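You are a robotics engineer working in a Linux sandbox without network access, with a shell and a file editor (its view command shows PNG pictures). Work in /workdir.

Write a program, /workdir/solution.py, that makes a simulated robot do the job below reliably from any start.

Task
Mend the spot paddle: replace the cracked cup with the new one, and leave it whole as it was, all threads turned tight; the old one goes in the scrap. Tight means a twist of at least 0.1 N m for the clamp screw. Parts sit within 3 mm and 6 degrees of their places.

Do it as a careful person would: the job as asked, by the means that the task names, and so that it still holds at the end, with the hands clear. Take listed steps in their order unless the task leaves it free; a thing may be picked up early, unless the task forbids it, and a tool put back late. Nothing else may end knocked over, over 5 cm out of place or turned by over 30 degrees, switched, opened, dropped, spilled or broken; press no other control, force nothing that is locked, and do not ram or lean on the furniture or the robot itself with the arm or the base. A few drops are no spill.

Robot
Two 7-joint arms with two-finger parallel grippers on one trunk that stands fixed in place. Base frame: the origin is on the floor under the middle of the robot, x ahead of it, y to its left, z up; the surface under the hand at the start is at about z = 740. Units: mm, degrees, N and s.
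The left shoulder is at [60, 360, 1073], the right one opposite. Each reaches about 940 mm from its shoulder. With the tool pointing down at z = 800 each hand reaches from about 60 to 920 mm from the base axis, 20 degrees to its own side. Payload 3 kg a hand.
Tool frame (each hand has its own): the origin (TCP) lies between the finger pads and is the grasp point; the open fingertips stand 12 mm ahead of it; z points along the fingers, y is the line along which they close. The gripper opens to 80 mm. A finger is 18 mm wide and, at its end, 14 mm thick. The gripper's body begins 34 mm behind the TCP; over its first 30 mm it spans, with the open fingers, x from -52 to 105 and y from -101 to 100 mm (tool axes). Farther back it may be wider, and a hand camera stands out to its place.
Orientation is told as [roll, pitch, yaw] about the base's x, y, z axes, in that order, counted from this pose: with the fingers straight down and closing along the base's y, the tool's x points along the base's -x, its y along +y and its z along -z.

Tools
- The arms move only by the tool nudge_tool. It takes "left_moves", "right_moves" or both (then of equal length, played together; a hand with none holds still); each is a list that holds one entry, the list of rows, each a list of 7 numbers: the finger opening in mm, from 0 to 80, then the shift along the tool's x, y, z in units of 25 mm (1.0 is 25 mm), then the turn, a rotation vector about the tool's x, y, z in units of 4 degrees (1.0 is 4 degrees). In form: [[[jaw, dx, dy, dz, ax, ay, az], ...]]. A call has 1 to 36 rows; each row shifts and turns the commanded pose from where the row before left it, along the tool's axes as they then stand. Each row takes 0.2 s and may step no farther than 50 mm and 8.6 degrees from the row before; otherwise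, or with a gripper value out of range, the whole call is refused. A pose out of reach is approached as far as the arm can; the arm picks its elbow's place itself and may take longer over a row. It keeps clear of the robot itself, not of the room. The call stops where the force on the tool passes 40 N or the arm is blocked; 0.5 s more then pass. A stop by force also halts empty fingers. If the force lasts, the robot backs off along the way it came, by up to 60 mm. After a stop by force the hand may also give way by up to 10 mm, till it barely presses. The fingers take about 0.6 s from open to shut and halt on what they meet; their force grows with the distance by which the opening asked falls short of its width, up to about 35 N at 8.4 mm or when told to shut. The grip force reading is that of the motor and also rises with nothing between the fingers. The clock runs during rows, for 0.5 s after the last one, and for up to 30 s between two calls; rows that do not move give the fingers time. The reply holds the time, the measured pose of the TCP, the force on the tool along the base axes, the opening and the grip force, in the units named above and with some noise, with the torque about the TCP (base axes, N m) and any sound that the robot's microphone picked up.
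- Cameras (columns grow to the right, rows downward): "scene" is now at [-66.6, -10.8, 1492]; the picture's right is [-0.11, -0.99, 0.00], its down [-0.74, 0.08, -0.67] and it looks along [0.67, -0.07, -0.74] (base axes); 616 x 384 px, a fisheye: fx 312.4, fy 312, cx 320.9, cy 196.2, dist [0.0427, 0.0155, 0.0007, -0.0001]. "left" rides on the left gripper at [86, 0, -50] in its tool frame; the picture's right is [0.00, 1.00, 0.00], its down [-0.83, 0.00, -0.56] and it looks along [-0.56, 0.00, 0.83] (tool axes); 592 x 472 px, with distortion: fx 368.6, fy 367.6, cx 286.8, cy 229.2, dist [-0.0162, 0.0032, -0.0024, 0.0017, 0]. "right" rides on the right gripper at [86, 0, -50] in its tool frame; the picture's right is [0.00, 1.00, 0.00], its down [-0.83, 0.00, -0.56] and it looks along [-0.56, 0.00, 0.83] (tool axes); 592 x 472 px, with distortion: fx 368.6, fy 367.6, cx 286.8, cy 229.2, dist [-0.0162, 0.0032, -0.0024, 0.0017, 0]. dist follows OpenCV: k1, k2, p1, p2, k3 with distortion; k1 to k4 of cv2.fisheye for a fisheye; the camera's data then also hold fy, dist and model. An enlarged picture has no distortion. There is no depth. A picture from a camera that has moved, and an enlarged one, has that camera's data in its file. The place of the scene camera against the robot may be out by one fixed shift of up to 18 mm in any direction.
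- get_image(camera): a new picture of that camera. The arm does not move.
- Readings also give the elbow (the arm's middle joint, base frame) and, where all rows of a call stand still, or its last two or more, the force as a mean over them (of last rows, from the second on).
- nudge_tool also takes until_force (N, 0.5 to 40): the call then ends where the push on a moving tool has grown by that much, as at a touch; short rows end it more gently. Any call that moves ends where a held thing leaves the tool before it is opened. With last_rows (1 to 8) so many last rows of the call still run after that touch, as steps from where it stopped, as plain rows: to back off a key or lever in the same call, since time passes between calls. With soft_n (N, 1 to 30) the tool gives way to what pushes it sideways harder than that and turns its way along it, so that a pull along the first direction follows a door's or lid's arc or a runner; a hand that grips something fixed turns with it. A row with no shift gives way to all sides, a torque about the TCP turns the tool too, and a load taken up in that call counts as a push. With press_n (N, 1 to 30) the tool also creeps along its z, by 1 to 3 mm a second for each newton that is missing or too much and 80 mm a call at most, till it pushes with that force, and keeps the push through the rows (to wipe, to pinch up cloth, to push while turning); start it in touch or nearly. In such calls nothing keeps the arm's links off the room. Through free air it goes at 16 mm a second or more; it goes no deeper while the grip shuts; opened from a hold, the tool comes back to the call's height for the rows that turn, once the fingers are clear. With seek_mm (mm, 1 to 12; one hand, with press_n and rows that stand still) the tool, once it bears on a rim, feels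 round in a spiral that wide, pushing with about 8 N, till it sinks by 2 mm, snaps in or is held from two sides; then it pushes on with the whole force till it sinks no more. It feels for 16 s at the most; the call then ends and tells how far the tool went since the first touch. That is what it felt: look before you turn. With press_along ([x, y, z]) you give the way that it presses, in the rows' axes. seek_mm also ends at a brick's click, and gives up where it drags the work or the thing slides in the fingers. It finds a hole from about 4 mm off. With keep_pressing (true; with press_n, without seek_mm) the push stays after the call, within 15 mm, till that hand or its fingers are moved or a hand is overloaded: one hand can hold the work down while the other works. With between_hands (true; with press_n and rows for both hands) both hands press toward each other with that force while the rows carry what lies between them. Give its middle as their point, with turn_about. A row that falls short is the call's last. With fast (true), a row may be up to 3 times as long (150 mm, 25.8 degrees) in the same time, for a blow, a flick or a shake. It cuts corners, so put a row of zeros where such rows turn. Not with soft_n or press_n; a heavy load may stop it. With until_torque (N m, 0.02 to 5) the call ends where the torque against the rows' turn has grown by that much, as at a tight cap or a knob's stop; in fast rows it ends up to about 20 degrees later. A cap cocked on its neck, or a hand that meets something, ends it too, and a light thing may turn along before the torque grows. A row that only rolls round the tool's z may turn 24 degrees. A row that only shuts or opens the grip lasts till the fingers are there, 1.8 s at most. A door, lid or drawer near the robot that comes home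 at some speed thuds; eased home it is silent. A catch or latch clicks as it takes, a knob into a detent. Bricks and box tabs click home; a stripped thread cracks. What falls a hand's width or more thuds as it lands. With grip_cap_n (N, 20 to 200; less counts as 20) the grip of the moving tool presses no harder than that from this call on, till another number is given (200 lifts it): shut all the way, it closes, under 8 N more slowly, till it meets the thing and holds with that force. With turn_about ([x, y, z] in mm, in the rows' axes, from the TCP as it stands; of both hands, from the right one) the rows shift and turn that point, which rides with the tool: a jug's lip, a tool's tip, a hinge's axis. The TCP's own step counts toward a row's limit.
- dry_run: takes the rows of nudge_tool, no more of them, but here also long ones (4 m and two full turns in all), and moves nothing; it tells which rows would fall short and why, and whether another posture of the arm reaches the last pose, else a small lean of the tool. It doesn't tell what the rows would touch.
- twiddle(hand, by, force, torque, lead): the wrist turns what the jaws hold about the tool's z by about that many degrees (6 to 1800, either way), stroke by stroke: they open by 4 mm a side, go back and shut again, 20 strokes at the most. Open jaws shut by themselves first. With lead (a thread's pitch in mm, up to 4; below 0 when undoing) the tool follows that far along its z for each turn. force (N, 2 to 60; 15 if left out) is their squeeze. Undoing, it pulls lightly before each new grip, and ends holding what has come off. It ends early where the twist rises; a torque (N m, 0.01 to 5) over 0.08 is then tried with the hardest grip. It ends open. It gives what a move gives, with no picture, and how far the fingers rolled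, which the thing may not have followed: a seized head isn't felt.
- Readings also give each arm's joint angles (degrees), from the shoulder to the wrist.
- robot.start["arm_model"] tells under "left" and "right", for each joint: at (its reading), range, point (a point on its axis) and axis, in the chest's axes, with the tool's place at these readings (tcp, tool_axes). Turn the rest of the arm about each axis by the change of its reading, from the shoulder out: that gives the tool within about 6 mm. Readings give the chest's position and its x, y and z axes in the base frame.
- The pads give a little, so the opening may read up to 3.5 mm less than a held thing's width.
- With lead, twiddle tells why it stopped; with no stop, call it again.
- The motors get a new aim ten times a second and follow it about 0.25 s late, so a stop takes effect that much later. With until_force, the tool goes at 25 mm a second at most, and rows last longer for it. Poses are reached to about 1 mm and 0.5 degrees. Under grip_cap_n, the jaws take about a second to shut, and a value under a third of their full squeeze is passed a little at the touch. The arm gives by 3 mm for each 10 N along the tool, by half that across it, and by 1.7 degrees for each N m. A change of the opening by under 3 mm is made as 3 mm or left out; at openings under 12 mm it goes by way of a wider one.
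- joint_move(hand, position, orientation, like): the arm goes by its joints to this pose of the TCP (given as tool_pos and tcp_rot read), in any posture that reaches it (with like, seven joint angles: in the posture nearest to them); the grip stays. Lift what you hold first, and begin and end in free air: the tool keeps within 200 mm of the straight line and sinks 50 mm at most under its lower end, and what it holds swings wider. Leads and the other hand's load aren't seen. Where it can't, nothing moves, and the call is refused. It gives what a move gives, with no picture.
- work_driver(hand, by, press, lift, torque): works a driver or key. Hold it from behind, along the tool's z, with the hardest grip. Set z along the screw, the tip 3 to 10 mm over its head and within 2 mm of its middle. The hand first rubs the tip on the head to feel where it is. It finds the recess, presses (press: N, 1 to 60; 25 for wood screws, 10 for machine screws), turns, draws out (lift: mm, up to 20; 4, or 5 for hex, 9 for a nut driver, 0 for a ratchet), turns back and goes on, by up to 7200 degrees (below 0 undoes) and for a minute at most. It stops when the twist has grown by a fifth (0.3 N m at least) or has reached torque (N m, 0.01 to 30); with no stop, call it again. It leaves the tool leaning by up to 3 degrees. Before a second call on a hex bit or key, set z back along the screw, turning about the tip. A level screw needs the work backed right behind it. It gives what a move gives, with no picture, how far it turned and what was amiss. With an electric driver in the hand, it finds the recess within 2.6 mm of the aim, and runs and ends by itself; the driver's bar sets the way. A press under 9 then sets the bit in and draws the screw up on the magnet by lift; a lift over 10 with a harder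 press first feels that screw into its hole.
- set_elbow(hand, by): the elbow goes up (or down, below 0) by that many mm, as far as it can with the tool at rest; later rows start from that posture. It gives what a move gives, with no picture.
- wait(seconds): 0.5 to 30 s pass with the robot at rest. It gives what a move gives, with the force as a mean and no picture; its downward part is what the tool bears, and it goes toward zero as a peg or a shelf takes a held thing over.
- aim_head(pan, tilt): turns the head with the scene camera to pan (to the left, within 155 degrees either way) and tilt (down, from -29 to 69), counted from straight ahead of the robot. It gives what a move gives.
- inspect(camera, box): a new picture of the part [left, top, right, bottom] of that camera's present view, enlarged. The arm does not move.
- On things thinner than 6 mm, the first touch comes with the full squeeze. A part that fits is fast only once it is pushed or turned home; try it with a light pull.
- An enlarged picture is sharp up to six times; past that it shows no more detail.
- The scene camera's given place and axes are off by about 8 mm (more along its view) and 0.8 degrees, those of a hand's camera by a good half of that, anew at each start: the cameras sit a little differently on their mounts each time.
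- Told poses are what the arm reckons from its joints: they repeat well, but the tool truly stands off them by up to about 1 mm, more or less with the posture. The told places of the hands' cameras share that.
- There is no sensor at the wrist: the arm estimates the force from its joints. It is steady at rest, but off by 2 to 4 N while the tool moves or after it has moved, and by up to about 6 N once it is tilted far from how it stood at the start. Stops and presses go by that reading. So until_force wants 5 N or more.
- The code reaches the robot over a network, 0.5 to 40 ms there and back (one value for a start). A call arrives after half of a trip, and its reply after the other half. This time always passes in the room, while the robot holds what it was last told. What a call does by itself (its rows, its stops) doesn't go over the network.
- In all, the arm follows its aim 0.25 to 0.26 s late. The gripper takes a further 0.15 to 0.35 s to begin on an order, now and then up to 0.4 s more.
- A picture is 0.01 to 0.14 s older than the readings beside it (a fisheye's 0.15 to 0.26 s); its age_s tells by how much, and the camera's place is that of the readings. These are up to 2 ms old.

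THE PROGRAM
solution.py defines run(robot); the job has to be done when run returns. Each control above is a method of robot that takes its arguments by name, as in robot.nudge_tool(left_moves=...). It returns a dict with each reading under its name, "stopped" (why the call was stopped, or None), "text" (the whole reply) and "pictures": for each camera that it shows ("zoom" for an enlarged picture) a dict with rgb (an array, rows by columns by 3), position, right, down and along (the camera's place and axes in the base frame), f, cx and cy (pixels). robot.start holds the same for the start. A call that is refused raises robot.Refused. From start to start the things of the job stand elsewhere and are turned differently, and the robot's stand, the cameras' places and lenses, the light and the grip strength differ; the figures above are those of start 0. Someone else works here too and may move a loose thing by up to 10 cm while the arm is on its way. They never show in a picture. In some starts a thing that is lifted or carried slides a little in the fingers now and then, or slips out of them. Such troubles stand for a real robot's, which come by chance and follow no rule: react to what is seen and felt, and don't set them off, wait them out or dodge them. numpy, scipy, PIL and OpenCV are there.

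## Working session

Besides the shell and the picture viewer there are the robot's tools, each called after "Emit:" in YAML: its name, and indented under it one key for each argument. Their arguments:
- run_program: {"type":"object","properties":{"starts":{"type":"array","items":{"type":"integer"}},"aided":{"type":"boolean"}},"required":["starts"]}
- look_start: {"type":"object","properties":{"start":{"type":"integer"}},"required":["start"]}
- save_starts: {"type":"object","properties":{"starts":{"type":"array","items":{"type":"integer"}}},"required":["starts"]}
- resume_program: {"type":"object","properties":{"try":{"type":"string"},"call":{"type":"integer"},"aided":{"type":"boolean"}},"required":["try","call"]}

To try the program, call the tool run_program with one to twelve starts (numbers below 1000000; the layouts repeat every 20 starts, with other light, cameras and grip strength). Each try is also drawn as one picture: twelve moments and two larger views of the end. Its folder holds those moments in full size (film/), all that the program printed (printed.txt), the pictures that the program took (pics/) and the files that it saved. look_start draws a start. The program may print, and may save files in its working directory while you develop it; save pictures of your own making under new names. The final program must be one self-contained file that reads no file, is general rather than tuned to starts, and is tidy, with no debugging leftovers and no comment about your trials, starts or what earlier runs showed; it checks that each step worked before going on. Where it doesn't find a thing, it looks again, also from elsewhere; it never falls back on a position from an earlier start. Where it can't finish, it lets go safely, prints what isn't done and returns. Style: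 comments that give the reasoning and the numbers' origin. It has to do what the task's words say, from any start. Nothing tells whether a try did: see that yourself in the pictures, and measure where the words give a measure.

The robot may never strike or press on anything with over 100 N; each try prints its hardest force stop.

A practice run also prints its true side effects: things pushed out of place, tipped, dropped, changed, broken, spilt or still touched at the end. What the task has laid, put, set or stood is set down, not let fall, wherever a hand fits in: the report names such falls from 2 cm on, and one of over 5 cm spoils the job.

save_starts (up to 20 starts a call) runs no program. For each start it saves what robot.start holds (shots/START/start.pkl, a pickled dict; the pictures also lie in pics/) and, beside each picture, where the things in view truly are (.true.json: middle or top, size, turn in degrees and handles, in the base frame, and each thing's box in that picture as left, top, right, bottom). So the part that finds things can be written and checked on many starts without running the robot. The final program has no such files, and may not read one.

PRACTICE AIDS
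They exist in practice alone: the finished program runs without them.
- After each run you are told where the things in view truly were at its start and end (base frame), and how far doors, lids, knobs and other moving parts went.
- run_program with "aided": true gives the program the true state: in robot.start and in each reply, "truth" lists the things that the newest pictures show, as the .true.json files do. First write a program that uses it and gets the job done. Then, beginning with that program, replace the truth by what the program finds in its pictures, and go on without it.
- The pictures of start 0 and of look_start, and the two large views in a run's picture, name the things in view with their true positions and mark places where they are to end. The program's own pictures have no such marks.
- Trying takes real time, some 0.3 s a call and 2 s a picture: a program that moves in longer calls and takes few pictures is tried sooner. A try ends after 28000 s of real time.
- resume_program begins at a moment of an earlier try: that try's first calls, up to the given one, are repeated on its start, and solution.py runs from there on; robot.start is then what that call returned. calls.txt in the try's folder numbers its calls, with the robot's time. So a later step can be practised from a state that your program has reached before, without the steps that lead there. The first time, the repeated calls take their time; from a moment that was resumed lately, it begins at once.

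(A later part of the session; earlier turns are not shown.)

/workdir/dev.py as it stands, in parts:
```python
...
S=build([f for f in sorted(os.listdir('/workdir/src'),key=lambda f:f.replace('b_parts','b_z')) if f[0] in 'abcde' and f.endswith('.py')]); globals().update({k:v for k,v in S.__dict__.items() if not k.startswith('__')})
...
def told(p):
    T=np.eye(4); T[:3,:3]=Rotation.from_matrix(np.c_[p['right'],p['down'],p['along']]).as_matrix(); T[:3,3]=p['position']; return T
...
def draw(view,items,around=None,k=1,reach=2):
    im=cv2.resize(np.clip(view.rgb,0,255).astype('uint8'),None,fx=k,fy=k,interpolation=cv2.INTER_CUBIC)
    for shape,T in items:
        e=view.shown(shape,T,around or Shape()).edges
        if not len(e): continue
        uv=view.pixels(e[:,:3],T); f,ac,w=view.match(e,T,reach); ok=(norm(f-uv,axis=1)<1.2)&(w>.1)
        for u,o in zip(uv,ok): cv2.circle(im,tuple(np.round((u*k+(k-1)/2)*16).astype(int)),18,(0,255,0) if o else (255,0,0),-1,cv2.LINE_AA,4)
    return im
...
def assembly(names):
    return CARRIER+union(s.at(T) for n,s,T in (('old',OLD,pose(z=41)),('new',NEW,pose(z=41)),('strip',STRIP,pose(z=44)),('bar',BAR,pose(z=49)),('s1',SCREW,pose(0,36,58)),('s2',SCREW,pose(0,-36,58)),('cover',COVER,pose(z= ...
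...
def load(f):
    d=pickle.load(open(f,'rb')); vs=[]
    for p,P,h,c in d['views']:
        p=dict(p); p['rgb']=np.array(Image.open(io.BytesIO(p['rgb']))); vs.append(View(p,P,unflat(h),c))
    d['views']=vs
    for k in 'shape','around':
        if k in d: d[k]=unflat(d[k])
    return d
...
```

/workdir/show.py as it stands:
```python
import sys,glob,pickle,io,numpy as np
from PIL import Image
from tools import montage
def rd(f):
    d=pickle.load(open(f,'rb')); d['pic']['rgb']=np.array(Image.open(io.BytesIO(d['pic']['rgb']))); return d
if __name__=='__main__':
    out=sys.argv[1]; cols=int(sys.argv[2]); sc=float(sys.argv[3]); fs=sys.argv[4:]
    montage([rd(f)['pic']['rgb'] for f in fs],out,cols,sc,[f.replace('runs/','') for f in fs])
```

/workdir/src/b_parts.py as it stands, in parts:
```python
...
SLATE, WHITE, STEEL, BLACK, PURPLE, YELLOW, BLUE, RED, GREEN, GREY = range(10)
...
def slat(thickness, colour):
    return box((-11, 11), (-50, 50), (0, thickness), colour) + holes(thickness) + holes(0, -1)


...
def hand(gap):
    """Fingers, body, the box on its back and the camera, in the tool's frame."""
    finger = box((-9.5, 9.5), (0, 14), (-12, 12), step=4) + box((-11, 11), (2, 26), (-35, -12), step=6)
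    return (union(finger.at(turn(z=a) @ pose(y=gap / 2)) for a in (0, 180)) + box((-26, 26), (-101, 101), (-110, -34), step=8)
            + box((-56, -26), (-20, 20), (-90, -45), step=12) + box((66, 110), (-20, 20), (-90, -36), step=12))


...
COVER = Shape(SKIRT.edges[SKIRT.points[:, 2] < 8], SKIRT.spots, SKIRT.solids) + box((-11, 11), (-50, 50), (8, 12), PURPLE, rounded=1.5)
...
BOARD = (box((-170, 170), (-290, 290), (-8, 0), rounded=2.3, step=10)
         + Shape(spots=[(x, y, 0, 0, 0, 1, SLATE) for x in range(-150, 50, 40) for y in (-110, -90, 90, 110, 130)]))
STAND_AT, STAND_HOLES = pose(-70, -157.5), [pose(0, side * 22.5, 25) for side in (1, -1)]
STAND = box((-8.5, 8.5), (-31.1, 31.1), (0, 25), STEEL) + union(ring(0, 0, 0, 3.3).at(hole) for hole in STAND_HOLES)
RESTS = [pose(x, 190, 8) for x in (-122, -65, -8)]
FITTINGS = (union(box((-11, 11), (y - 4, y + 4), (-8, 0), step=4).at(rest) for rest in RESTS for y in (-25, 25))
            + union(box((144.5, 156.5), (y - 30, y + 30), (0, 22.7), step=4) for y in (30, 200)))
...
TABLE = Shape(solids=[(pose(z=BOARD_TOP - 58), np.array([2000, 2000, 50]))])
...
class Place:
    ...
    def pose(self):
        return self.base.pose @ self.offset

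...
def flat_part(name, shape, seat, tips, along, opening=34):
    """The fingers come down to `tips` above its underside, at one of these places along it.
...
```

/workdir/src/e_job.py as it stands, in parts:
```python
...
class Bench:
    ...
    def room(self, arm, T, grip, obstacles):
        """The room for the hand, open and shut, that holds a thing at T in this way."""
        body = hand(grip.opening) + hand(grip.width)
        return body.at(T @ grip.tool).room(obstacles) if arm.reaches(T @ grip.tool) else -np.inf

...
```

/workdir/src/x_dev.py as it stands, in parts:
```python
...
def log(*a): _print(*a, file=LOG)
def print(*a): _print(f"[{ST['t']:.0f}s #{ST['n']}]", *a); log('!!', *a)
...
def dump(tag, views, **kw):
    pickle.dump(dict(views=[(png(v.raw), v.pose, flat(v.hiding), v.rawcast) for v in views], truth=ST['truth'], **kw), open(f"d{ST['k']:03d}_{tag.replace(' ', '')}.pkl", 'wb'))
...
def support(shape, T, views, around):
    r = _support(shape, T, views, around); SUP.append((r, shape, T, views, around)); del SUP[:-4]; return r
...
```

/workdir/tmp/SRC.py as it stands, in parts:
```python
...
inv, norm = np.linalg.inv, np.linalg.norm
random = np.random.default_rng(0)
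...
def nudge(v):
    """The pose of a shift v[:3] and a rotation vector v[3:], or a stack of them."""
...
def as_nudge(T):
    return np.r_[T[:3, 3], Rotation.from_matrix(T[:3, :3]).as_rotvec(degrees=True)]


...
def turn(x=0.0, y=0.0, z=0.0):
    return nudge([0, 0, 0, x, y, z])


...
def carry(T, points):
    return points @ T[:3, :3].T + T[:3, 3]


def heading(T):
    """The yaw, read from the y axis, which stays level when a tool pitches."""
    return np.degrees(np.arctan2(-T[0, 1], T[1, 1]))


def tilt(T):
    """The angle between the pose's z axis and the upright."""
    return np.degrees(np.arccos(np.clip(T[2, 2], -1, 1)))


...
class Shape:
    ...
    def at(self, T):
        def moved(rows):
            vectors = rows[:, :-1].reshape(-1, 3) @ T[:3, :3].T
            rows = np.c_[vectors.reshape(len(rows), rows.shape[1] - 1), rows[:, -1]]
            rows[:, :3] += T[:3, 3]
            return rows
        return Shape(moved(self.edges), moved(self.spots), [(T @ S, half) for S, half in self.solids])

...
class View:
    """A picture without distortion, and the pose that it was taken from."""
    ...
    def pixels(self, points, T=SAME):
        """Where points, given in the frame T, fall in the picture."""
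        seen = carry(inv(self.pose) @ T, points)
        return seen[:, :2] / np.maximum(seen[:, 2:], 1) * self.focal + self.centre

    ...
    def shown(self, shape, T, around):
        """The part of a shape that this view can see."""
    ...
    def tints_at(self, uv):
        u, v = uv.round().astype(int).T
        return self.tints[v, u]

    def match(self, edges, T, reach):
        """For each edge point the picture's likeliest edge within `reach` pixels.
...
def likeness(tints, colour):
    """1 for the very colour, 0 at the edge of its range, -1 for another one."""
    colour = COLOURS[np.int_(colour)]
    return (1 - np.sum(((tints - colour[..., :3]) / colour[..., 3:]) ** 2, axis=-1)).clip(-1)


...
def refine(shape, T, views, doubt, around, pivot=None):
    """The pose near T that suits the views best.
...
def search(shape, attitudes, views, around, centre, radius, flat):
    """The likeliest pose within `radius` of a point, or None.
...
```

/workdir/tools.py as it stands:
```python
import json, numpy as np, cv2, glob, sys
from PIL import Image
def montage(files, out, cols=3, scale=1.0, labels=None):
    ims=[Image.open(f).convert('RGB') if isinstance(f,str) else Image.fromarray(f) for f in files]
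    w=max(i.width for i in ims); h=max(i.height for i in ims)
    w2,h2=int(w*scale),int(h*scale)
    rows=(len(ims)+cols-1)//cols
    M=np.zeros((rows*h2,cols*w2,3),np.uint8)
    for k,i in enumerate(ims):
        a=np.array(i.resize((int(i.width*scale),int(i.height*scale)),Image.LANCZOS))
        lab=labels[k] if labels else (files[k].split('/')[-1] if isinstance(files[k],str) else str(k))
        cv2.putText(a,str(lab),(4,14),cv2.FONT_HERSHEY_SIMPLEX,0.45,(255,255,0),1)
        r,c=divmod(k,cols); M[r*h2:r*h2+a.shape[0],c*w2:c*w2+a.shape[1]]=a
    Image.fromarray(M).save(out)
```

```bash
cd /workdir && export OMP_NUM_THREADS=1 && ls runs/051_start410/*.pkl | head -20; grep -E "^(FIT|!!|>)" runs/051_start410/log.txt | cut -c1-150 | sed -n '1,75p'; grep -n "F passed\|passed" runs/051_start*/log.txt | cut -c1-260
```

```text
runs/051_start410/d002_seekscraptray.pkl
runs/051_start410/d003_fitscraptray.pkl
runs/051_start410/d006_seeknewcup.pkl
runs/051_start410/d007_fitnewcup.pkl
runs/051_start410/d010_seekscrewdriver.pkl
runs/051_start410/d011_fitscrewdriver.pkl
runs/051_start410/d052_fitcarrier.pkl
runs/051_start410/d075_heldscrewdriver.pkl
runs/051_start410/d077_heldscrewdriver.pkl
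runs/051_start410/d079_heldscrewdriver.pkl
runs/051_start410/d081_heldscrewdriver.pkl
runs/051_start410/d083_heldscrewdriver.pkl
> calibrate right
> calibrate left
> find left scrap tray
FIT v3 scrap tray True 0.79 0.97 at [ 525.2 -190.2  748.    -0.1   -0.1   90.5] moved [-0.2  1.2  2.2 -0.2  0.1  0. ] ERR [ 0.2 -0.2  0.4] yaw -89.5 t
> find left new cup
FIT v7 new cup True 0.83 0.58 at [557.5 182.9 770.4  -0.   -0.2 -98.4] moved [ 6.2 -1.2  6.1 -0.4 -1.  -0. ] ERR [ 0.5  0.4 -0.5] yaw 0.6 tilt 0/0
> find left screwdriver
FIT v11 screwdriver True 0.64 0.90 at [ 315.2 -308.9  763.5    4.3    3.4    0.1] moved [ 0.7 -2.8 -2.7  4.6 -0.7  0.4] ERR [-1.4 -0.6 -3.5] yaw 90.0 
> bring left screw cover board [-122.  190.    8.    0.    0.    0.]
FIT v12 carrier True 0.86 0.94 at [404.9 -50.5 747.9   0.1  -0.1   0.5] moved [-0.3  0.  -0.2  0.1 -0.1 -0.1] ERR [-0.2 -0.7 -0.6] yaw 0.5 tilt 0/0
> pick left screw cover [  0.    0.   14.  127.3 127.3   0. ]
> put left board [-122.  190.    8.    0.    0.    0.]
FIT v14 screw cover True 0.96 0.72 at [314.4 138.8 755.9   0.1  -0.    0.5] moved [ 2.8  0.3 -0.   0.1 -0.  -0. ] ERR [ 0.4 -0.2 -0.1] yaw 0.5 tilt 0/
> spin left screw -1 21
> straddle left screw 50
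FIT v15 carrier True 0.84 0.82 at [405.2 -50.5 748.1   0.1  -0.1   0. ] moved [ 0.3 -0.1  0.2  0.   0.  -0.4] ERR [ 0.1 -0.6 -0.4] yaw 0.0 tilt 0/0
> bring right left screw stand [ 0.  22.5 25.   0.   0.   0. ]
FIT v16 carrier True 0.86 0.85 at [405.1 -50.8 748.    0.   -0.    0.2] moved [-0.1 -0.3 -0.1 -0.1  0.1  0.2] ERR [ 0.1 -1.  -0.5] yaw 0.2 tilt 0/0
> pick right left screw [   0.     0.     9.5  127.3 -127.3   -0. ]
> put right stand [ 0.  22.5 25.   0.   0.   0. ]
FIT v18 stand True 1.00 1.00 at [ 365.2 -208.6  747.9    0.     0.     0.3] moved [-1.4  0.   0.   0.   0.  -0.1] 
FIT v19 left screw True 0.91 1.00 at [ 365.1 -186.   773.     0.    -0.     0.3] moved [ 0.1  0.1  0.   0.  -0.  -0. ] ERR [ 0.1 -1.   0.6] yaw -38.7 
> spin right screw -1 21
> straddle right screw 50
FIT v20 carrier True 0.87 0.82 at [405.1 -50.5 747.9  -0.   -0.1   0.1] moved [ 0.   0.3 -0.1 -0.1 -0.1 -0.1] ERR [ 0.  -0.5 -0.6] yaw 0.1 tilt 0/0
> bring right right screw stand [  0.  -22.5  25.    0.    0.    0. ]
FIT v21 carrier True 0.86 0.85 at [404.4 -51.8 747.9  -0.   -0.   -0.2] moved [-0.6 -1.3  0.   0.   0.1 -0.3] ERR [ 0.4 -0.7 -0.5] yaw -0.2 tilt 0/0
> pick right right screw [   0.     0.     9.5  127.3 -127.3   -0. ]
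> put right stand [  0.  -22.5  25.    0.    0.    0. ]
FIT v23 stand True 0.83 0.96 at [ 364.8 -208.   747.9   -0.    -0.     0.4] moved [-0.3  0.6  0.  -0.  -0.   0. ] 
FIT v24 right screw True 0.91 1.00 at [ 365.2 -230.2  773.    -0.    -0.     0.4] moved [ 0.2  0.3  0.  -0.  -0.  -0. ] ERR [ 0.2 -0.2  0.6] yaw -43.6
> bring left clamp bar board [-65. 190.   8.   0.   0.   0.]
FIT v25 carrier True 0.84 0.92 at [404.7 -51.  747.7  -0.   -0.1   0.2] moved [ 0.2  0.8 -0.3  0.  -0.1  0.4] ERR [ 0.6 -0.1 -0.8] yaw 0.2 tilt 0/0
> pick left clamp bar [  0.    0.   16.5 127.3 127.3   0. ]
> put left board [-65. 190.   8.   0.   0.   0.]
FIT v27 clamp bar True 0.96 0.86 at [368.9 138.9 755.8  -0.   -0.    0.2] moved [ 0.3 -0.  -0.1 -0.  -0.  -0.3] ERR [-0.1 -0.1  0.3] yaw 0.2 tilt 0/0
> bring left pad strip board [ -8. 190.   8.   0.   0.   0.]
FIT v28 carrier True 0.78 0.86 at [404.3 -51.7 747.9  -0.1   0.1  -0.2] moved [-0.4 -0.7  0.2 -0.1  0.2 -0.4] ERR [ 0.3 -0.6 -0.5] yaw -0.2 tilt 0/0
> pick left pad strip [  0.  -46.   12.9 127.3 127.3   0. ]
> put left board [ -8. 190.   8.   0.   0.   0.]
FIT v30 pad strip True 0.91 1.00 at [425.7 140.2 755.7   0.   -0.    0.3] moved [ 0.1  0.8 -0.2  0.  -0.  -0.1] ERR [-0.3  0.2  0.2] yaw 0.3 tilt 0/0
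> bring right cracked cup scrap tray [41.   0.  26.7  0.   0.   0. ]
> confirm right cracked cup scrap tray [41.   0.  26.7  0.   0.   0. ]
FIT v31 scrap tray True 0.80 0.96 at [ 525.2 -190.5  748.3   -0.     0.1   90. ] moved [-0.3 -0.   0.3  0.1  0.1 -0.4] ERR [ 0.2 -0.5  0.7] yaw -90.0 
FIT v32 carrier True 0.82 0.91 at [405.2 -52.  747.8  -0.1   0.2  -0.4] moved [ 0.9 -0.3 -0.1 -0.1  0.1 -0.2] ERR [ 1.3 -0.8 -0.5] yaw -0.4 tilt 0/0
> pick right cracked cup [-55.   0.   6. 180.  -0.   0.]
> put right scrap tray [41.   0.  26.7  0.   0.   0. ]
FIT v34 cracked cup True 0.90 0.96 at [ 525.8 -149.6  775.1   -0.2    0.2   89.8] moved [-0.1 -0.6  0.2 -0.   0.2 -0.2] ERR [ 0.7 -0.6  0.5] yaw -0.2 
FIT v35 scrap tray True 0.77 1.00 at [ 525.5 -192.5  748.4    0.    -0.    89.9] moved [-2.  -0.2  0.1 -0.  -0.1 -0.2] ERR [ 0.5 -2.5  0.8] yaw 89.9 t
> bring left new cup carrier [ 0.  0. 41.  0.  0.  0.]
> confirm left new cup carrier [ 0.  0. 41.  0.  0.  0.]
FIT v36 carrier True 0.76 1.00 at [404.9 -50.9 748.3  -0.1   0.2   0.3] moved [-0.3  1.1  0.5  0.1 -0.   0.7] ERR [ 1.  -0.  -0.1] yaw 0.3 tilt 0/0
FIT v37 new cup True 0.80 0.97 at [558.1 182.8 770.6   0.   -0.  -98.5] moved [-0.   0.6  0.2 -0.1  0.1 -0. ] ERR [ 1.2  0.4 -0.2] yaw 0.5 tilt 0/0
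> pick left new cup [-55.   0.   6. 180.  -0.   0.]
> put left carrier [ 0.  0. 41.  0.  0.  0.]
FIT v40 new cup True 0.82 0.99 at [404.7 -50.8 788.8  -0.1   0.1   0.3] moved [-0.3  0.1 -0.5 -0.1 -0.1  0. ] ERR [-0.3 -0.  -0. ] yaw 0.3 tilt 0/0
FIT v41 carrier True 0.75 1.00 at [404.4 -50.7 748.2  -0.1   0.    0.4] moved [-0.4  0.2 -0.  -0.  -0.1  0.1] ERR [ 0.5  0.2 -0.2] yaw 0.4 tilt 0/0
> bring left pad strip carrier [ 0.  0. 44.  0.  0.  0.]
> confirm left pad strip carrier [ 0.  0. 44.  0.  0.  0.]
FIT v42 carrier True 0.75 0.81 at [404.3 -51.8 747.9  -0.1   0.1   0.2] moved [-0.1 -1.1 -0.4 -0.   0.  -0.2] ERR [ 0.4 -0.8 -0.5] yaw 0.2 tilt 0/0
FIT v43 pad strip True 0.96 1.00 at [425.7 139.5 755.8  -0.1  -0.    0.3] moved [-0.  -0.7  0.1 -0.1  0.   0. ] ERR [-0.3 -0.5  0.3] yaw 0.3 tilt 0/0
> pick left pad strip [  0.  -46.    7.  127.3 127.3   0. ]
> put left carrier [ 0.  0. 44.  0.  0.  0.]
FIT v45 carrier True 0.75 0.77 at [403.7 -51.5 747.9  -0.1   0.    0.2] moved [-0.7  0.3 -0.  -0.  -0.  -0. ] ERR [-0.3 -0.6 -0.5] yaw 0.2 tilt 0/0
FIT v47 pad strip True 0.90 1.00 at [404.2 -50.9 791.7  -0.    0.    0. ] moved [ 0.5  0.5 -0.1  0.1 -0.  -0.2] ERR [-0.8  0.1  0.2] yaw 0.0 tilt 0/0
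FIT v48 carrier True 0.68 0.80 at [404.2 -51.6 748.   -0.1   0.    0.3] moved [ 0.5 -0.   0.1  0.  -0.   0.1] ERR [ 0.2 -0.7 -0.4] yaw 0.3 tilt 0/0
> bring left clamp bar carrier [ 0.  0. 49.  0.  0.  0.]
> confirm left clamp bar carrier [ 0.  0. 49.  0.  0.  0.]
FIT v49 carrier True 0.78 0.81 at [404.6 -50.2 747.9  -0.    0.    0.3] moved [ 0.4  1.4 -0.1  0.1  0.  -0. ] ERR [ 0.6  0.7 -0.5] yaw 0.3 tilt 0/0
FIT v50 clamp bar True 0.86 0.86 at [368.8 138.3 755.8  -0.1  -0.    0.1] moved [-0.2 -0.6 -0.1 -0.1  0.  -0.1] ERR [-0.2 -0.7  0.3] yaw 0.1 tilt 0/0
> pick left clamp bar [  0.    0.    9.5 127.3 127.3   0. ]
> put left carrier [ 0.  0. 49.  0.  0.  0.]
FIT v52 carrier False 0.43 0.71 at [404.6 -50.4 747.8   0.    0.    0.2] moved [-0.  -0.3 -0.   0.   0.  -0.1] ERR [ 0.6  0.4 -0.6] yaw 0.2 tilt 0/0
!! Trying again: the carrier is not where it was.
> put left board [-65. 190.   8.   0.   0.   0.]
runs/051_start316/log.txt:391:  356 762.4 r [365.0, -229.9, 785.3] [0.1, -0.1, -0.2] F[-0.5, 1.8, -0.6] T0.12 [99.0, 132.0] gap 18.1 j7 -33.2 row 11 (right hand): F passed its limit at 40 N (the readings are from 
runs/051_start410/log.txt:415:  371 790.3 r [364.8, -230.2, 785.7] [0.0, 0.0, 0.3] F[0.9, 0.0, 0.0] T0.29 [171.0, 134.0] gap 17.9 j7 -33.3 row 13 (right hand): F passed its limit at 48 N (the readings are from 
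runs/051_start410/log.txt:416:  372 791.0 r [364.7, -230.2, 785.2] [-0.1, 0.0, 0.3] F[-0.9, -0.3, -0.2] T0.29 [171.0, 134.0] gap 17.9 j7 -33.3 row 1 (right hand): F passed its limit at 40 N (the readings are from  
```

```bash
cd /workdir && sed -n '405,422p' runs/051_start410/log.txt | cut -c1-230; echo; sed -n '384,396p' runs/051_start316/log.txt | cut -c1-230; echo; grep -h "passed its limit" runs/04[0-9]*/log.txt runs/05*/log.txt | cut -c1-200 | awk '{print}' | tail -40
```

```text
> bring right right screw carrier [  0. -36.  62.   0.   0.   0.]
> confirm right right screw carrier [  0. -36.  62.   0.   0.   0.]
  364 779.6 r [405.2, -87.5, 886.1] [0.0, -0.2, 44.8] F[0.3, 0.5, 0.3] T0.14 [171.0, 134.0] gap 0.0 j7 -43.8  
FIT v67 carrier True 0.83 0.85 at [405.1 -52.1 748.2  -0.1  -0.   -0.5] moved [-0.3  0.2  0.1 -0.1 -0.1 -0.1] ERR [ 0.1 -0.8 -0.2] yaw -0.5 tilt 0/0
  366 782.4 r [366.2, -231.1, 830.9] [-0.1, 0.0, 0.3] F[0.1, -0.3, -0.7] T0.27 [171.0, 134.0] gap 17.9 j7 -25.6  
FIT v68 stand True 0.92 1.00 at [ 365.6 -207.9  747.9   -0.    -0.     0.5] moved [-0.   0.3  0.  -0.  -0.   0. ] 
> pick right right screw [  0.    0.   12.9   0.  180.    0. ]
  368 784.0 r [365.3, -230.9, 801.8] [-0.1, 0.0, 0.2] F[0.6, -0.3, 2.1] T0.32 [171.0, 134.0] gap 17.9 j7 -30.3  
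  369 786.5 r [365.4, -230.9, 787.9] [-0.1, 0.0, 0.3] F[0.7, -0.1, 0.5] T0.35 [171.0, 134.0] gap 17.9 j7 -32.9  
  370 787.2 r [365.3, -230.8, 787.9] [-0.1, 0.0, 0.3] F[0.7, -0.3, 0.6] T0.37 [171.0, 134.0] gap 17.9 j7 -32.8  
  371 790.3 r [364.8, -230.2, 785.7] [0.0, 0.0, 0.3] F[0.9, 0.0, 0.0] T0.29 [171.0, 134.0] gap 17.9 j7 -33.3 row 13 (right hand): F passed its limit at 48 N (the readings are from 
  372 791.0 r [364.7, -230.2, 785.2] [-0.1, 0.0, 0.3] F[-0.9, -0.3, -0.2] T0.29 [171.0, 134.0] gap 17.9 j7 -33.3 row 1 (right hand): F passed its limit at 40 N (the readings are from  
  373 792.1 r [364.7, -230.3, 785.5] [0.0, 0.0, 0.3] F[0.2, 0.1, 1.0] T0.29 [171.0, 134.0] gap 9.6 j7 -33.3  
  374 793.1 r [365.0, -230.5, 794.1] [-0.1, 0.0, 0.3] F[0.0, -0.1, -0.3] T0.31 [171.0, 134.0] gap 9.6 j7 -31.7  
  375 794.0 r [364.8, -230.3, 803.0] [-0.1, 0.0, 0.3] F[-1.3, -0.4, 1.2] T0.3 [171.0, 134.0] gap 9.6 j7 -30.0  
  376 794.9 r [364.8, -230.6, 812.4] [-0.1, 0.0, 0.3] F[0.4, -0.2, 0.1] T0.16 [171.0, 134.0] gap 9.6 j7 -28.3  
  377 795.8 r [364.8, -230.7, 820.8] [-0.1, 0.0, 0.3] F[-0.8, -0.4, 0.7] T0.18 [171.0, 134.0] gap 9.6 j7 -26.8  
> put right carrier [  0. -36.  62.   0.   0.   0.]

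FIT v62 carrier True 0.84 0.80 at [404.8 -51.3 747.9  -0.    0.    1.4] moved [ 0.1 -0.7 -0.3 -0.1  0.2  1.9] ERR [ 0.8 -1.  -0.6] yaw 1.4 tilt 0/0
  351 755.0 r [364.7, -230.8, 830.7] [0.2, -0.2, 0.2] F[-0.5, 1.6, 1.4] T0.02 [99.0, 132.0] gap 18.1 j7 -26.3  
FIT v63 stand True 0.82 1.00 at [ 365.4 -207.7  748.     0.    -0.    -0.1] moved [ 0.2  0.6  0.  -0.  -0.   0. ] 
> pick right right screw [  0.    0.   12.9   0.  180.    0. ]
  353 756.6 r [365.0, -229.6, 801.6] [0.1, -0.1, -0.2] F[0.3, 0.7, 2.2] T0.15 [99.0, 132.0] gap 18.1 j7 -30.3  
  354 759.1 r [365.4, -229.8, 787.4] [0.1, -0.1, -0.2] F[-1.7, 1.2, 0.7] T0.2 [99.0, 132.0] gap 18.1 j7 -32.8  
  355 759.8 r [365.4, -229.6, 787.4] [0.1, -0.1, -0.2] F[-1.7, 1.2, 0.7] T0.21 [99.0, 132.0] gap 18.1 j7 -32.8  
  356 762.4 r [365.0, -229.9, 785.3] [0.1, -0.1, -0.2] F[-0.5, 1.8, -0.6] T0.12 [99.0, 132.0] gap 18.1 j7 -33.2 row 11 (right hand): F passed its limit at 40 N (the readings are from 
  357 763.1 r [365.1, -229.7, 786.5] [0.1, -0.1, -0.2] F[-0.5, -0.1, 0.1] T0.09 [99.0, 132.0] gap 18.1 j7 -33.0  
  358 764.0 r [365.1, -229.7, 786.5] [0.1, -0.1, -0.2] F[-0.4, -0.2, 0.1] T0.11 [99.0, 132.0] gap 9.2 j7 -33.0  
  359 764.9 r [364.8, -229.5, 795.2] [0.1, -0.1, -0.1] F[0.4, 2.0, 0.1] T0.0 [99.0, 132.0] gap 9.2 j7 -31.4  
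  360 765.8 r [365.0, -230.1, 804.1] [0.1, -0.1, -0.2] F[0.4, 2.4, -0.6] T0.18 [99.0, 132.0] gap 9.2 j7 -29.9  
  361 766.7 r [365.1, -229.7, 813.3] [0.1, -0.1, -0.2] F[-1.0, 2.4, -2.0] T0.1 [99.0, 132.0] gap 9.2 j7 -28.2  

  378 729.2 r [364.5, -184.3, 785.1] [0.0, 0.0, -0.4] F[0.8, -0.5, 1.3] T-0.12 [135.0, 143.0] gap 18.4 j7 -24.9 row 14 (right hand): F passed its limit at 40 N (the readings are from 
  423 848.0 r [365.0, -228.8, 786.2] [0.1, -0.1, 0.2] F[-1.0, 1.6, -0.6] T-0.07 [131.0, 116.0] gap 17.9 j7 -33.1 row 10 (right hand): F passed its limit at 40 N (the readings are from 
  384 797.1 r [363.6, -229.8, 784.7] [0.3, -0.1, -0.4] F[-1.9, -0.7, 3.3] T0.03 [172.0, 134.0] gap 18.1 j7 -20.5 row 16 (right hand): F passed its limit at 48 N (the readings are from 
  356 762.4 r [365.0, -229.9, 785.3] [0.1, -0.1, -0.2] F[-0.5, 1.8, -0.6] T0.12 [99.0, 132.0] gap 18.1 j7 -33.2 row 11 (right hand): F passed its limit at 40 N (the readings are from 
  371 790.3 r [364.8, -230.2, 785.7] [0.0, 0.0, 0.3] F[0.9, 0.0, 0.0] T0.29 [171.0, 134.0] gap 17.9 j7 -33.3 row 13 (right hand): F passed its limit at 48 N (the readings are from 
  372 791.0 r [364.7, -230.2, 785.2] [-0.1, 0.0, 0.3] F[-0.9, -0.3, -0.2] T0.29 [171.0, 134.0] gap 17.9 j7 -33.3 row 1 (right hand): F passed its limit at 40 N (the readings are from  
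```

```bash
cd /workdir && export OMP_NUM_THREADS=1 && cat > t24.py <<'E'
from dev import *
import json
d=load('runs/051_start410/d007_fitnewcup.pkl'); raw=pickle.load(open('runs/051_start410/d007_fitnewcup.pkl','rb'))['views'][0]
fix=inv(told(raw[0]))@raw[1]; cast=raw[3]; print(as_nudge(fix),cast)
MT=np.eye(4); MT[:3]=np.transpose([[0,1,0],[-0.83,0,-0.56],[-0.56,0,0.83],[86,0,-50]]); MT=nudge(as_nudge(MT))
def view(n):
    j=json.load(open(f'runs/050_start410/pics/{n}_left.json')); j['rgb']=np.array(Image.open(f'runs/050_start410/pics/{n}_left.png').convert('RGB'))
    return View(j,told(j)@fix,hand(34).at(told(j)@inv(MT)),cast)
B=pose(435,-50.5,748,0.2); C=pose(404.3,-51,748,-0.5)
around=TABLE+(BOARD+FITTINGS+STAND.at(STAND_AT)+COVER.at(RESTS[0])).at(B)+assembly(['old','strip']).at(C)
th=flat_part("clamp bar", slat(9, STEEL), 49, [-2.5, 4.5, 1], (0, -20, 20, -42))
far=[view(n) for n in (210,212,214)]; near=[view(n) for n in (217,219,221)]
if __name__=='__main__':
    ims=[]
    for rep in range(2):
        T=S.search(th.shape,th.lies,far,around,np.array([400,40,768.]),170,False)
        print(as_nudge(T),carry(T,th.shape.middle),tilt(T),support(th.shape,T,far,around))
        T2=refine(th.shape,T,near,[2]*6,around); print('  ',carry(T2,th.shape.middle),tilt(T2),support(th.shape,T2,near,around),[support(th.shape,T2,[v],around) for v in near])
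    pickle.dump(T2,open('tmp/bar.pkl','wb'))
    for v in near:
        im=draw(v,[(th.shape,T2)],around); sh=v.shown(th.shape,T2,around); uv=v.pixels(sh.spots[:,:3],T2); l=likeness(v.tints_at(uv),sh.spots[:,6])
        for u,o in zip(uv,l): cv2.circle(im,tuple(np.round(u).astype(int)),2,(255,255,0) if o>0 else (255,0,255),-1)
        print(np.median(v.tints_at(uv),0)); ims.append(im)
    montage(ims,'tmp/m.png',3,1.0)
E
python t24.py
```

```text
[ 4.26  2.51 11.09 -0.45  0.57 -0.34] [-0.05  0.04  0.11]
[388.95   8.45 786.98  -5.75  65.12 153.58] [389.07  11.68 790.12] 45.80071417575148 (np.float64(0.525911708253359), np.float64(0.8531468531468531))
   [387.08  11.64 790.25] 43.874826880177 (np.float64(0.533195020746888), np.float64(0.859504132231405)) [(np.float64(0.4576271186440678), np.float64(0.8431372549019608)), (np.float64(0.7265625), np.float64(1.0)), (np.float64(0.4689265536723164), np.float64(0.8235294117647058))]
[386.86   9.75 787.08  10.81  56.85 151.  ] [387.9   12.54 790.45] 41.37765169800196 (np.float64(0.6), np.float64(0.8273381294964028))
   [389.46  10.15 788.27] 41.52155366225168 (np.float64(0.48841698841698844), np.float64(0.8450704225352113)) [(np.float64(0.3333333333333333), np.float64(0.9215686274509803)), (np.float64(0.5209580838323353), np.float64(0.9574468085106383)), (np.float64(0.6149425287356322), np.float64(0.68))]
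[-0.02 -0.02  4.58]
[-0.   -0.02  4.72]
[ 0.   -0.04  4.47]
```

View /workdir/tmp/m.png

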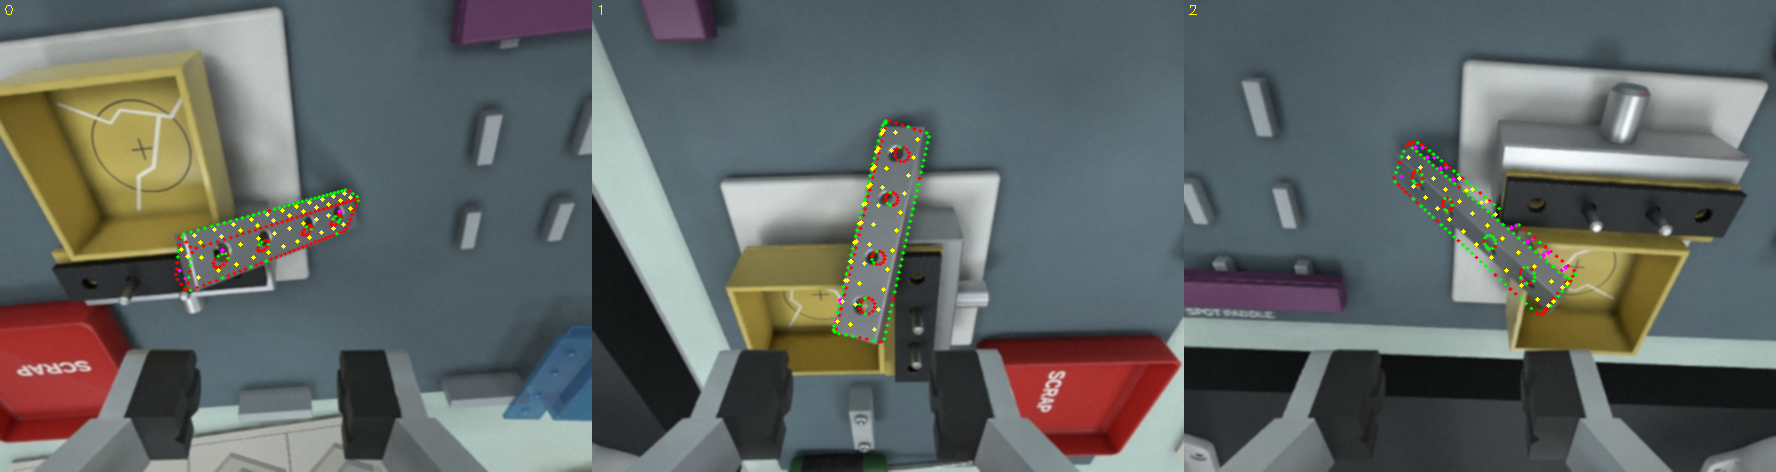

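```bash
cd /workdir && export OMP_NUM_THREADS=1 && cat > t25.py <<'E'
from t24 import *
Ts=[]
for rep in range(4):
    S.random=np.random.default_rng(rep)
    Ts.append(S.search(th.shape,th.lies,far,around,np.array([400,40,768.]),170,False))
sup=lambda T:np.round(support(th.shape,T,near,around),2)
m=pose(*th.shape.middle)
for T in Ts:
    print('far',np.round(support(th.shape,T,far,around),2),round(tilt(T)),'roll',round(np.degrees(np.arcsin(T[2,0]))))
    for name,f in [('2',lambda:refine(th.shape,T,near,[2]*6,around)),('10',lambda:refine(th.shape,T,near,[2,2,2,10,10,10],around)),
       ('6x2',lambda:refine(th.shape,refine(th.shape,T,near,[2,2,2,6,6,6],around),near,[2,2,2,6,6,6],around)),
       ('rolls',lambda:max((refine(th.shape,T@m@turn(y=a)@inv(m),near,[2]*6,around) for a in (0,12,-12,24,-24)),key=lambda T:sup(T)[0]))]:
        t0=time.process_time(); R=f(); print('  ',name,sup(R),carry(R,th.shape.middle),round(tilt(R)),'roll',round(np.degrees(np.arcsin(R[2,0]))),round(time.process_time()-t0,1))
E
python t25.py
```

```text
[ 4.26  2.51 11.09 -0.45  0.57 -0.34] [-0.05  0.04  0.11]
far [0.53 0.85] 46 roll -9
   2 [0.52 0.86] [387.13  11.89 790.14] 44 roll -10 0.4
   10 [0.74 0.87] [389.14  10.77 788.06] 54 roll -28 0.4
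   6x2 [0.73 0.88] [389.03  10.64 788.15] 54 roll -27 0.8
   rolls [0.73 0.87] [389.02  10.63 788.15] 54 roll -27 2.2
far [0.5  0.86] 39 roll 1
   2 [0.5  0.85] [389.21  10.27 789.55] 41 roll -1 0.4
   10 [0.71 0.87] [389.21  10.03 788.14] 54 roll -27 0.4
   6x2 [0.72 0.86] [388.92  10.66 788.21] 53 roll -27 0.9
   rolls [0.65 0.81] [387.37  10.83 789.38] 49 roll -20 2.2
far [0.56 0.89] 45 roll -10
   2 [0.58 0.88] [387.06  11.58 790.27] 44 roll -10 0.4
   10 [0.71 0.82] [387.78  10.77 789.04] 50 roll -22 0.4
   6x2 [0.75 0.88] [389.62  10.6  787.6 ] 56 roll -30 0.9
   rolls [0.72 0.88] [389.08  10.64 788.14] 54 roll -28 2.3
far [0.58 0.82] 41 roll 2
   2 [0.49 0.84] [389.29   9.68 788.71] 41 roll 2 0.5
   10 [0.68 0.83] [388.08  10.75 788.8 ] 51 roll -24 0.5
   6x2 [0.54 0.83] [387.02  11.43 790.4 ] 43 roll -10 0.9
   rolls [0.61 0.84] [386.69  10.99 788.85] 46 roll -16 2.2
```

```bash
cd /workdir && export OMP_NUM_THREADS=1 && cat > t26.py <<'E'
from t24 import *
T=pickle.load(open('tmp/bar.pkl','rb'))
for i in range(6):
    T=refine(th.shape,T,near,[2,2,2,8,8,8],around); print(np.round(support(th.shape,T,near,around),2),carry(T,th.shape.middle),round(tilt(T)),'roll',round(np.degrees(np.arcsin(T[2,0]))),'pitch',round(np.degrees(np.arcsin(T[2,1]))))
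pickle.dump(T,open('tmp/bar2.pkl','wb'))
montage([draw(v,[(th.shape,T)],around) for v in near],'tmp/m.png',3,1.0)
for g in th.grips:
    G=T@g.tool; r=(hand(34)+hand(22)).at(G).room(around)
    if tilt(G)>120: print(g.tool[:3,3],round(tilt(G)),round(heading(G)),round(r,1))
E
python t26.py
```

```text
[ 4.26  2.51 11.09 -0.45  0.57 -0.34] [-0.05  0.04  0.11]
[0.63 0.85] [387.98  10.97 789.53] 49 roll -18 pitch 43
[0.74 0.89] [389.62  10.59 787.61] 56 roll -30 pitch 41
[0.75 0.88] [389.64  10.59 787.57] 56 roll -30 pitch 41
[0.75 0.87] [389.19  10.68 788.06] 54 roll -28 pitch 41
[0.78 0.87] [389.31  10.68 787.96] 54 roll -28 pitch 41
[0.75 0.87] [389.19  10.69 788.06] 54 roll -28 pitch 41
[0.  0.  9.5] 126 99 0.7
[0.  0.  9.5] 126 -81 -11.4
[  0.  -20.    9.5] 126 99 -4.9
[-0.  20.   9.5] 126 -81 -2.5
[ 0.  20.   9.5] 126 99 -1.3
[  0.  -20.    9.5] 126 -81 -19.9
[  0.  -42.    9.5] 126 99 -19.4
[-0.  42.   9.5] 126 -81 -3.6
[ 0.   0.  16.5] 126 99 4.9
[ 0.   0.  16.5] 126 -81 -10.1
[  0.  -20.   16.5] 126 99 -3.5
[-0.  20.  16.5] 126 -81 -2.5
[ 0.  20.  16.5] 126 99 0.4
[  0.  -20.   16.5] 126 -81 -15.8
[  0.  -42.   16.5] 126 99 -19.3
[-0.  42.  16.5] 126 -81 -1.6
[ 0.  0. 13.] 126 99 2.8
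[ 0.  0. 13.] 126 -81 -11.4
[  0. -20.  13.] 126 99 -3.4
[-0. 20. 13.] 126 -81 -2.5
[ 0. 20. 13.] 126 99 -1.5
[  0. -20.  13.] 126 -81 -17.9
[  0. -42.  13.] 126 99 -19.3
[-0. 42. 13.] 126 -81 -3.6
[0.  0.  9.5] 141 -81 2.4
[-0.  20.   9.5] 141 -81 -1.5
[  0.  -20.    9.5] 141 -81 -0.7
[-0.  42.   9.5] 141 -81 -5.0
[ 0.   0.  16.5] 141 -81 6.0
[-0.  20.  16.5] 141 -81 2.0
[  0.  -20.   16.5] 141 -81 3.8
[-0.  42.  16.5] 141 -81 -1.4
[ 0.  0. 13.] 141 -81 4.4
[-0. 20. 13.] 141 -81 -0.4
[  0. -20.  13.] 141 -81 1.8
[-0. 42. 13.] 141 -81 -3.7
[0.  0.  9.5] 141 99 2.4
[  0.  -20.    9.5] 141 99 -0.7
[ 0.  20.   9.5] 141 99 -1.5
[  0.  -42.    9.5] 141 99 -6.8
[ 0.   0.  16.5] 141 99 6.0
[  0.  -20.   16.5] 141 99 3.8
[ 0.  20.  16.5] 141 99 2.0
[  0.  -42.   16.5] 141 99 -3.4
[ 0.  0. 13.] 141 99 4.4
[  0. -20.  13.] 141 99 1.8
[ 0. 20. 13.] 141 99 -0.4
[  0. -42.  13.] 141 99 -4.7
```

View /workdir/tmp/m.png

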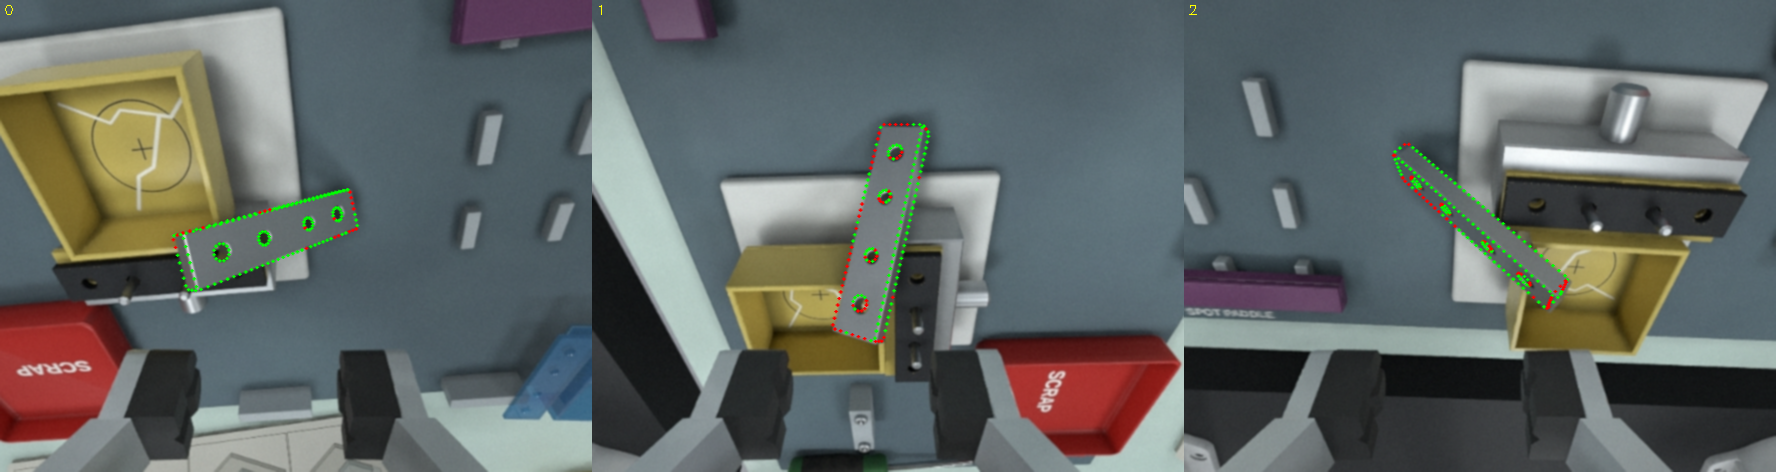

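```bash
cd /workdir && python - <<'E'
import glob,re
rows=[]
for f in glob.glob('runs/0[345]*/log.txt'):
    prev=''
    for l in open(f):
        if l.startswith('  '): continue
        m=re.match(r'FIT v(\d+) (pad strip|clamp bar|screw cover) (True|False) ([\d.]+) ([\d.]+) at',l)
        if m:
            e=re.search(r'ERR.*',l); rows.append((float(m[4]),float(m[5]),m[2],'3view' if prev.startswith('SEEK') else 'single',e[0] if e else '',f[5:17],m[1]))
        prev=l
print(len(rows))
for r in sorted(rows):
    if .5<=r[0]<.8 and r[1]>=.4: print(r)
E
```

```text
470
(0.5, 0.88, 'clamp bar', '3view', 'ERR [ -12.4 -121.2  -32. ] yaw 88.6 tilt 87/54', '034_start188', '30')
(0.5, 0.97, 'clamp bar', '3view', 'ERR [283.2  99.9 -28.7] yaw 70.8 tilt 105/55', '034_start183', '26')
(0.51, 0.99, 'clamp bar', '3view', 'ERR [ -7.  -33.6 -20.9] yaw -89.0 tilt 103/34', '034_start189', '20')
(0.51, 1.0, 'clamp bar', '3view', 'ERR [  16.2 -100.4   -6.4] yaw 89.8 tilt 17/9', '034_start185', '20')
(0.51, 1.0, 'clamp bar', '3view', 'ERR [257.1  65.9 -29.7] yaw -8.5 tilt 82/34', '034_start189', '24')
(0.53, 1.0, 'clamp bar', 'single', 'ERR [ 37.9 -65.9 -23.4] yaw 0.7 tilt 91/41', '033_start178', '57')
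(0.57, 0.84, 'pad strip', '3view', 'ERR [ 0.3 15.4  0.2] yaw -0.2 tilt 0/0', '033_start161', '43')
(0.57, 1.0, 'clamp bar', '3view', 'ERR [  52.5 -127.1    5.2] yaw 0.3 tilt 89/6', '034_start187', '53')
(0.67, 1.0, 'pad strip', '3view', 'ERR [ -13.2 -122.5   34.6] yaw -0.0 tilt 2/5', '034_start186', '23')
(0.72, 1.0, 'pad strip', 'single', 'ERR [ 0.1 23.   0.2] yaw -0.1 tilt 0/0', '033_start161', '45')
(0.73, 0.71, 'screw cover', '3view', 'ERR [-0.9 -0.5 -0.1] yaw 0.2 tilt 89/90', '034_start191', '7')
(0.75, 0.97, 'screw cover', '3view', 'ERR [-0.9 -0.6  0.6] yaw 0.2 tilt 89/90', '034_start191', '9')
(0.75, 1.0, 'clamp bar', 'single', 'ERR [ 0.1 -0.3  0.6] yaw -0.3 tilt 0/0', '031_start153', '42')
(0.77, 0.86, 'clamp bar', 'single', 'ERR [1.  1.  0.4] yaw -0.5 tilt 0/0', '033_start165', '43')
(0.77, 1.0, 'clamp bar', 'single', 'ERR [-0.2  0.9  0.4] yaw -0.0 tilt 0/0', '034_start181', '55')
(0.78, 0.93, 'screw cover', '3view', 'ERR [-0.5  0.2  0.8] yaw -0.1 tilt 8/0', '044_start251', '87')
(0.78, 1.0, 'screw cover', '3view', 'ERR [-0.5 -0.3  0.3] yaw -0.1 tilt 34/33', '034_start184', '8')
(0.78, 1.0, 'screw cover', '3view', 'ERR [0.2 0.5 0.7] yaw 0.3 tilt 9/0', '044_start250', '102')
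(0.78, 1.0, 'screw cover', 'single', 'ERR [-0.8 -2.4  0.3] yaw -0.4 tilt 34/33', '034_start184', '10')
(0.79, 0.86, 'clamp bar', 'single', 'ERR [-0.3 -0.   0.2] yaw -0.6 tilt 0/0', '033_start164', '47')
(0.79, 1.0, 'clamp bar', 'single', 'ERR [-0.1 -0.3  0.5] yaw 0.2 tilt 0/0', '031_start146', '42')
(0.79, 1.0, 'screw cover', '3view', 'ERR [0.2 0.  0.1] yaw 0.6 tilt 12/8', '034_start182', '7')
(0.79, 1.0, 'screw cover', '3view', 'ERR [0.3 0.2 0.6] yaw 0.4 tilt 10/0', '044_start247', '91')
```

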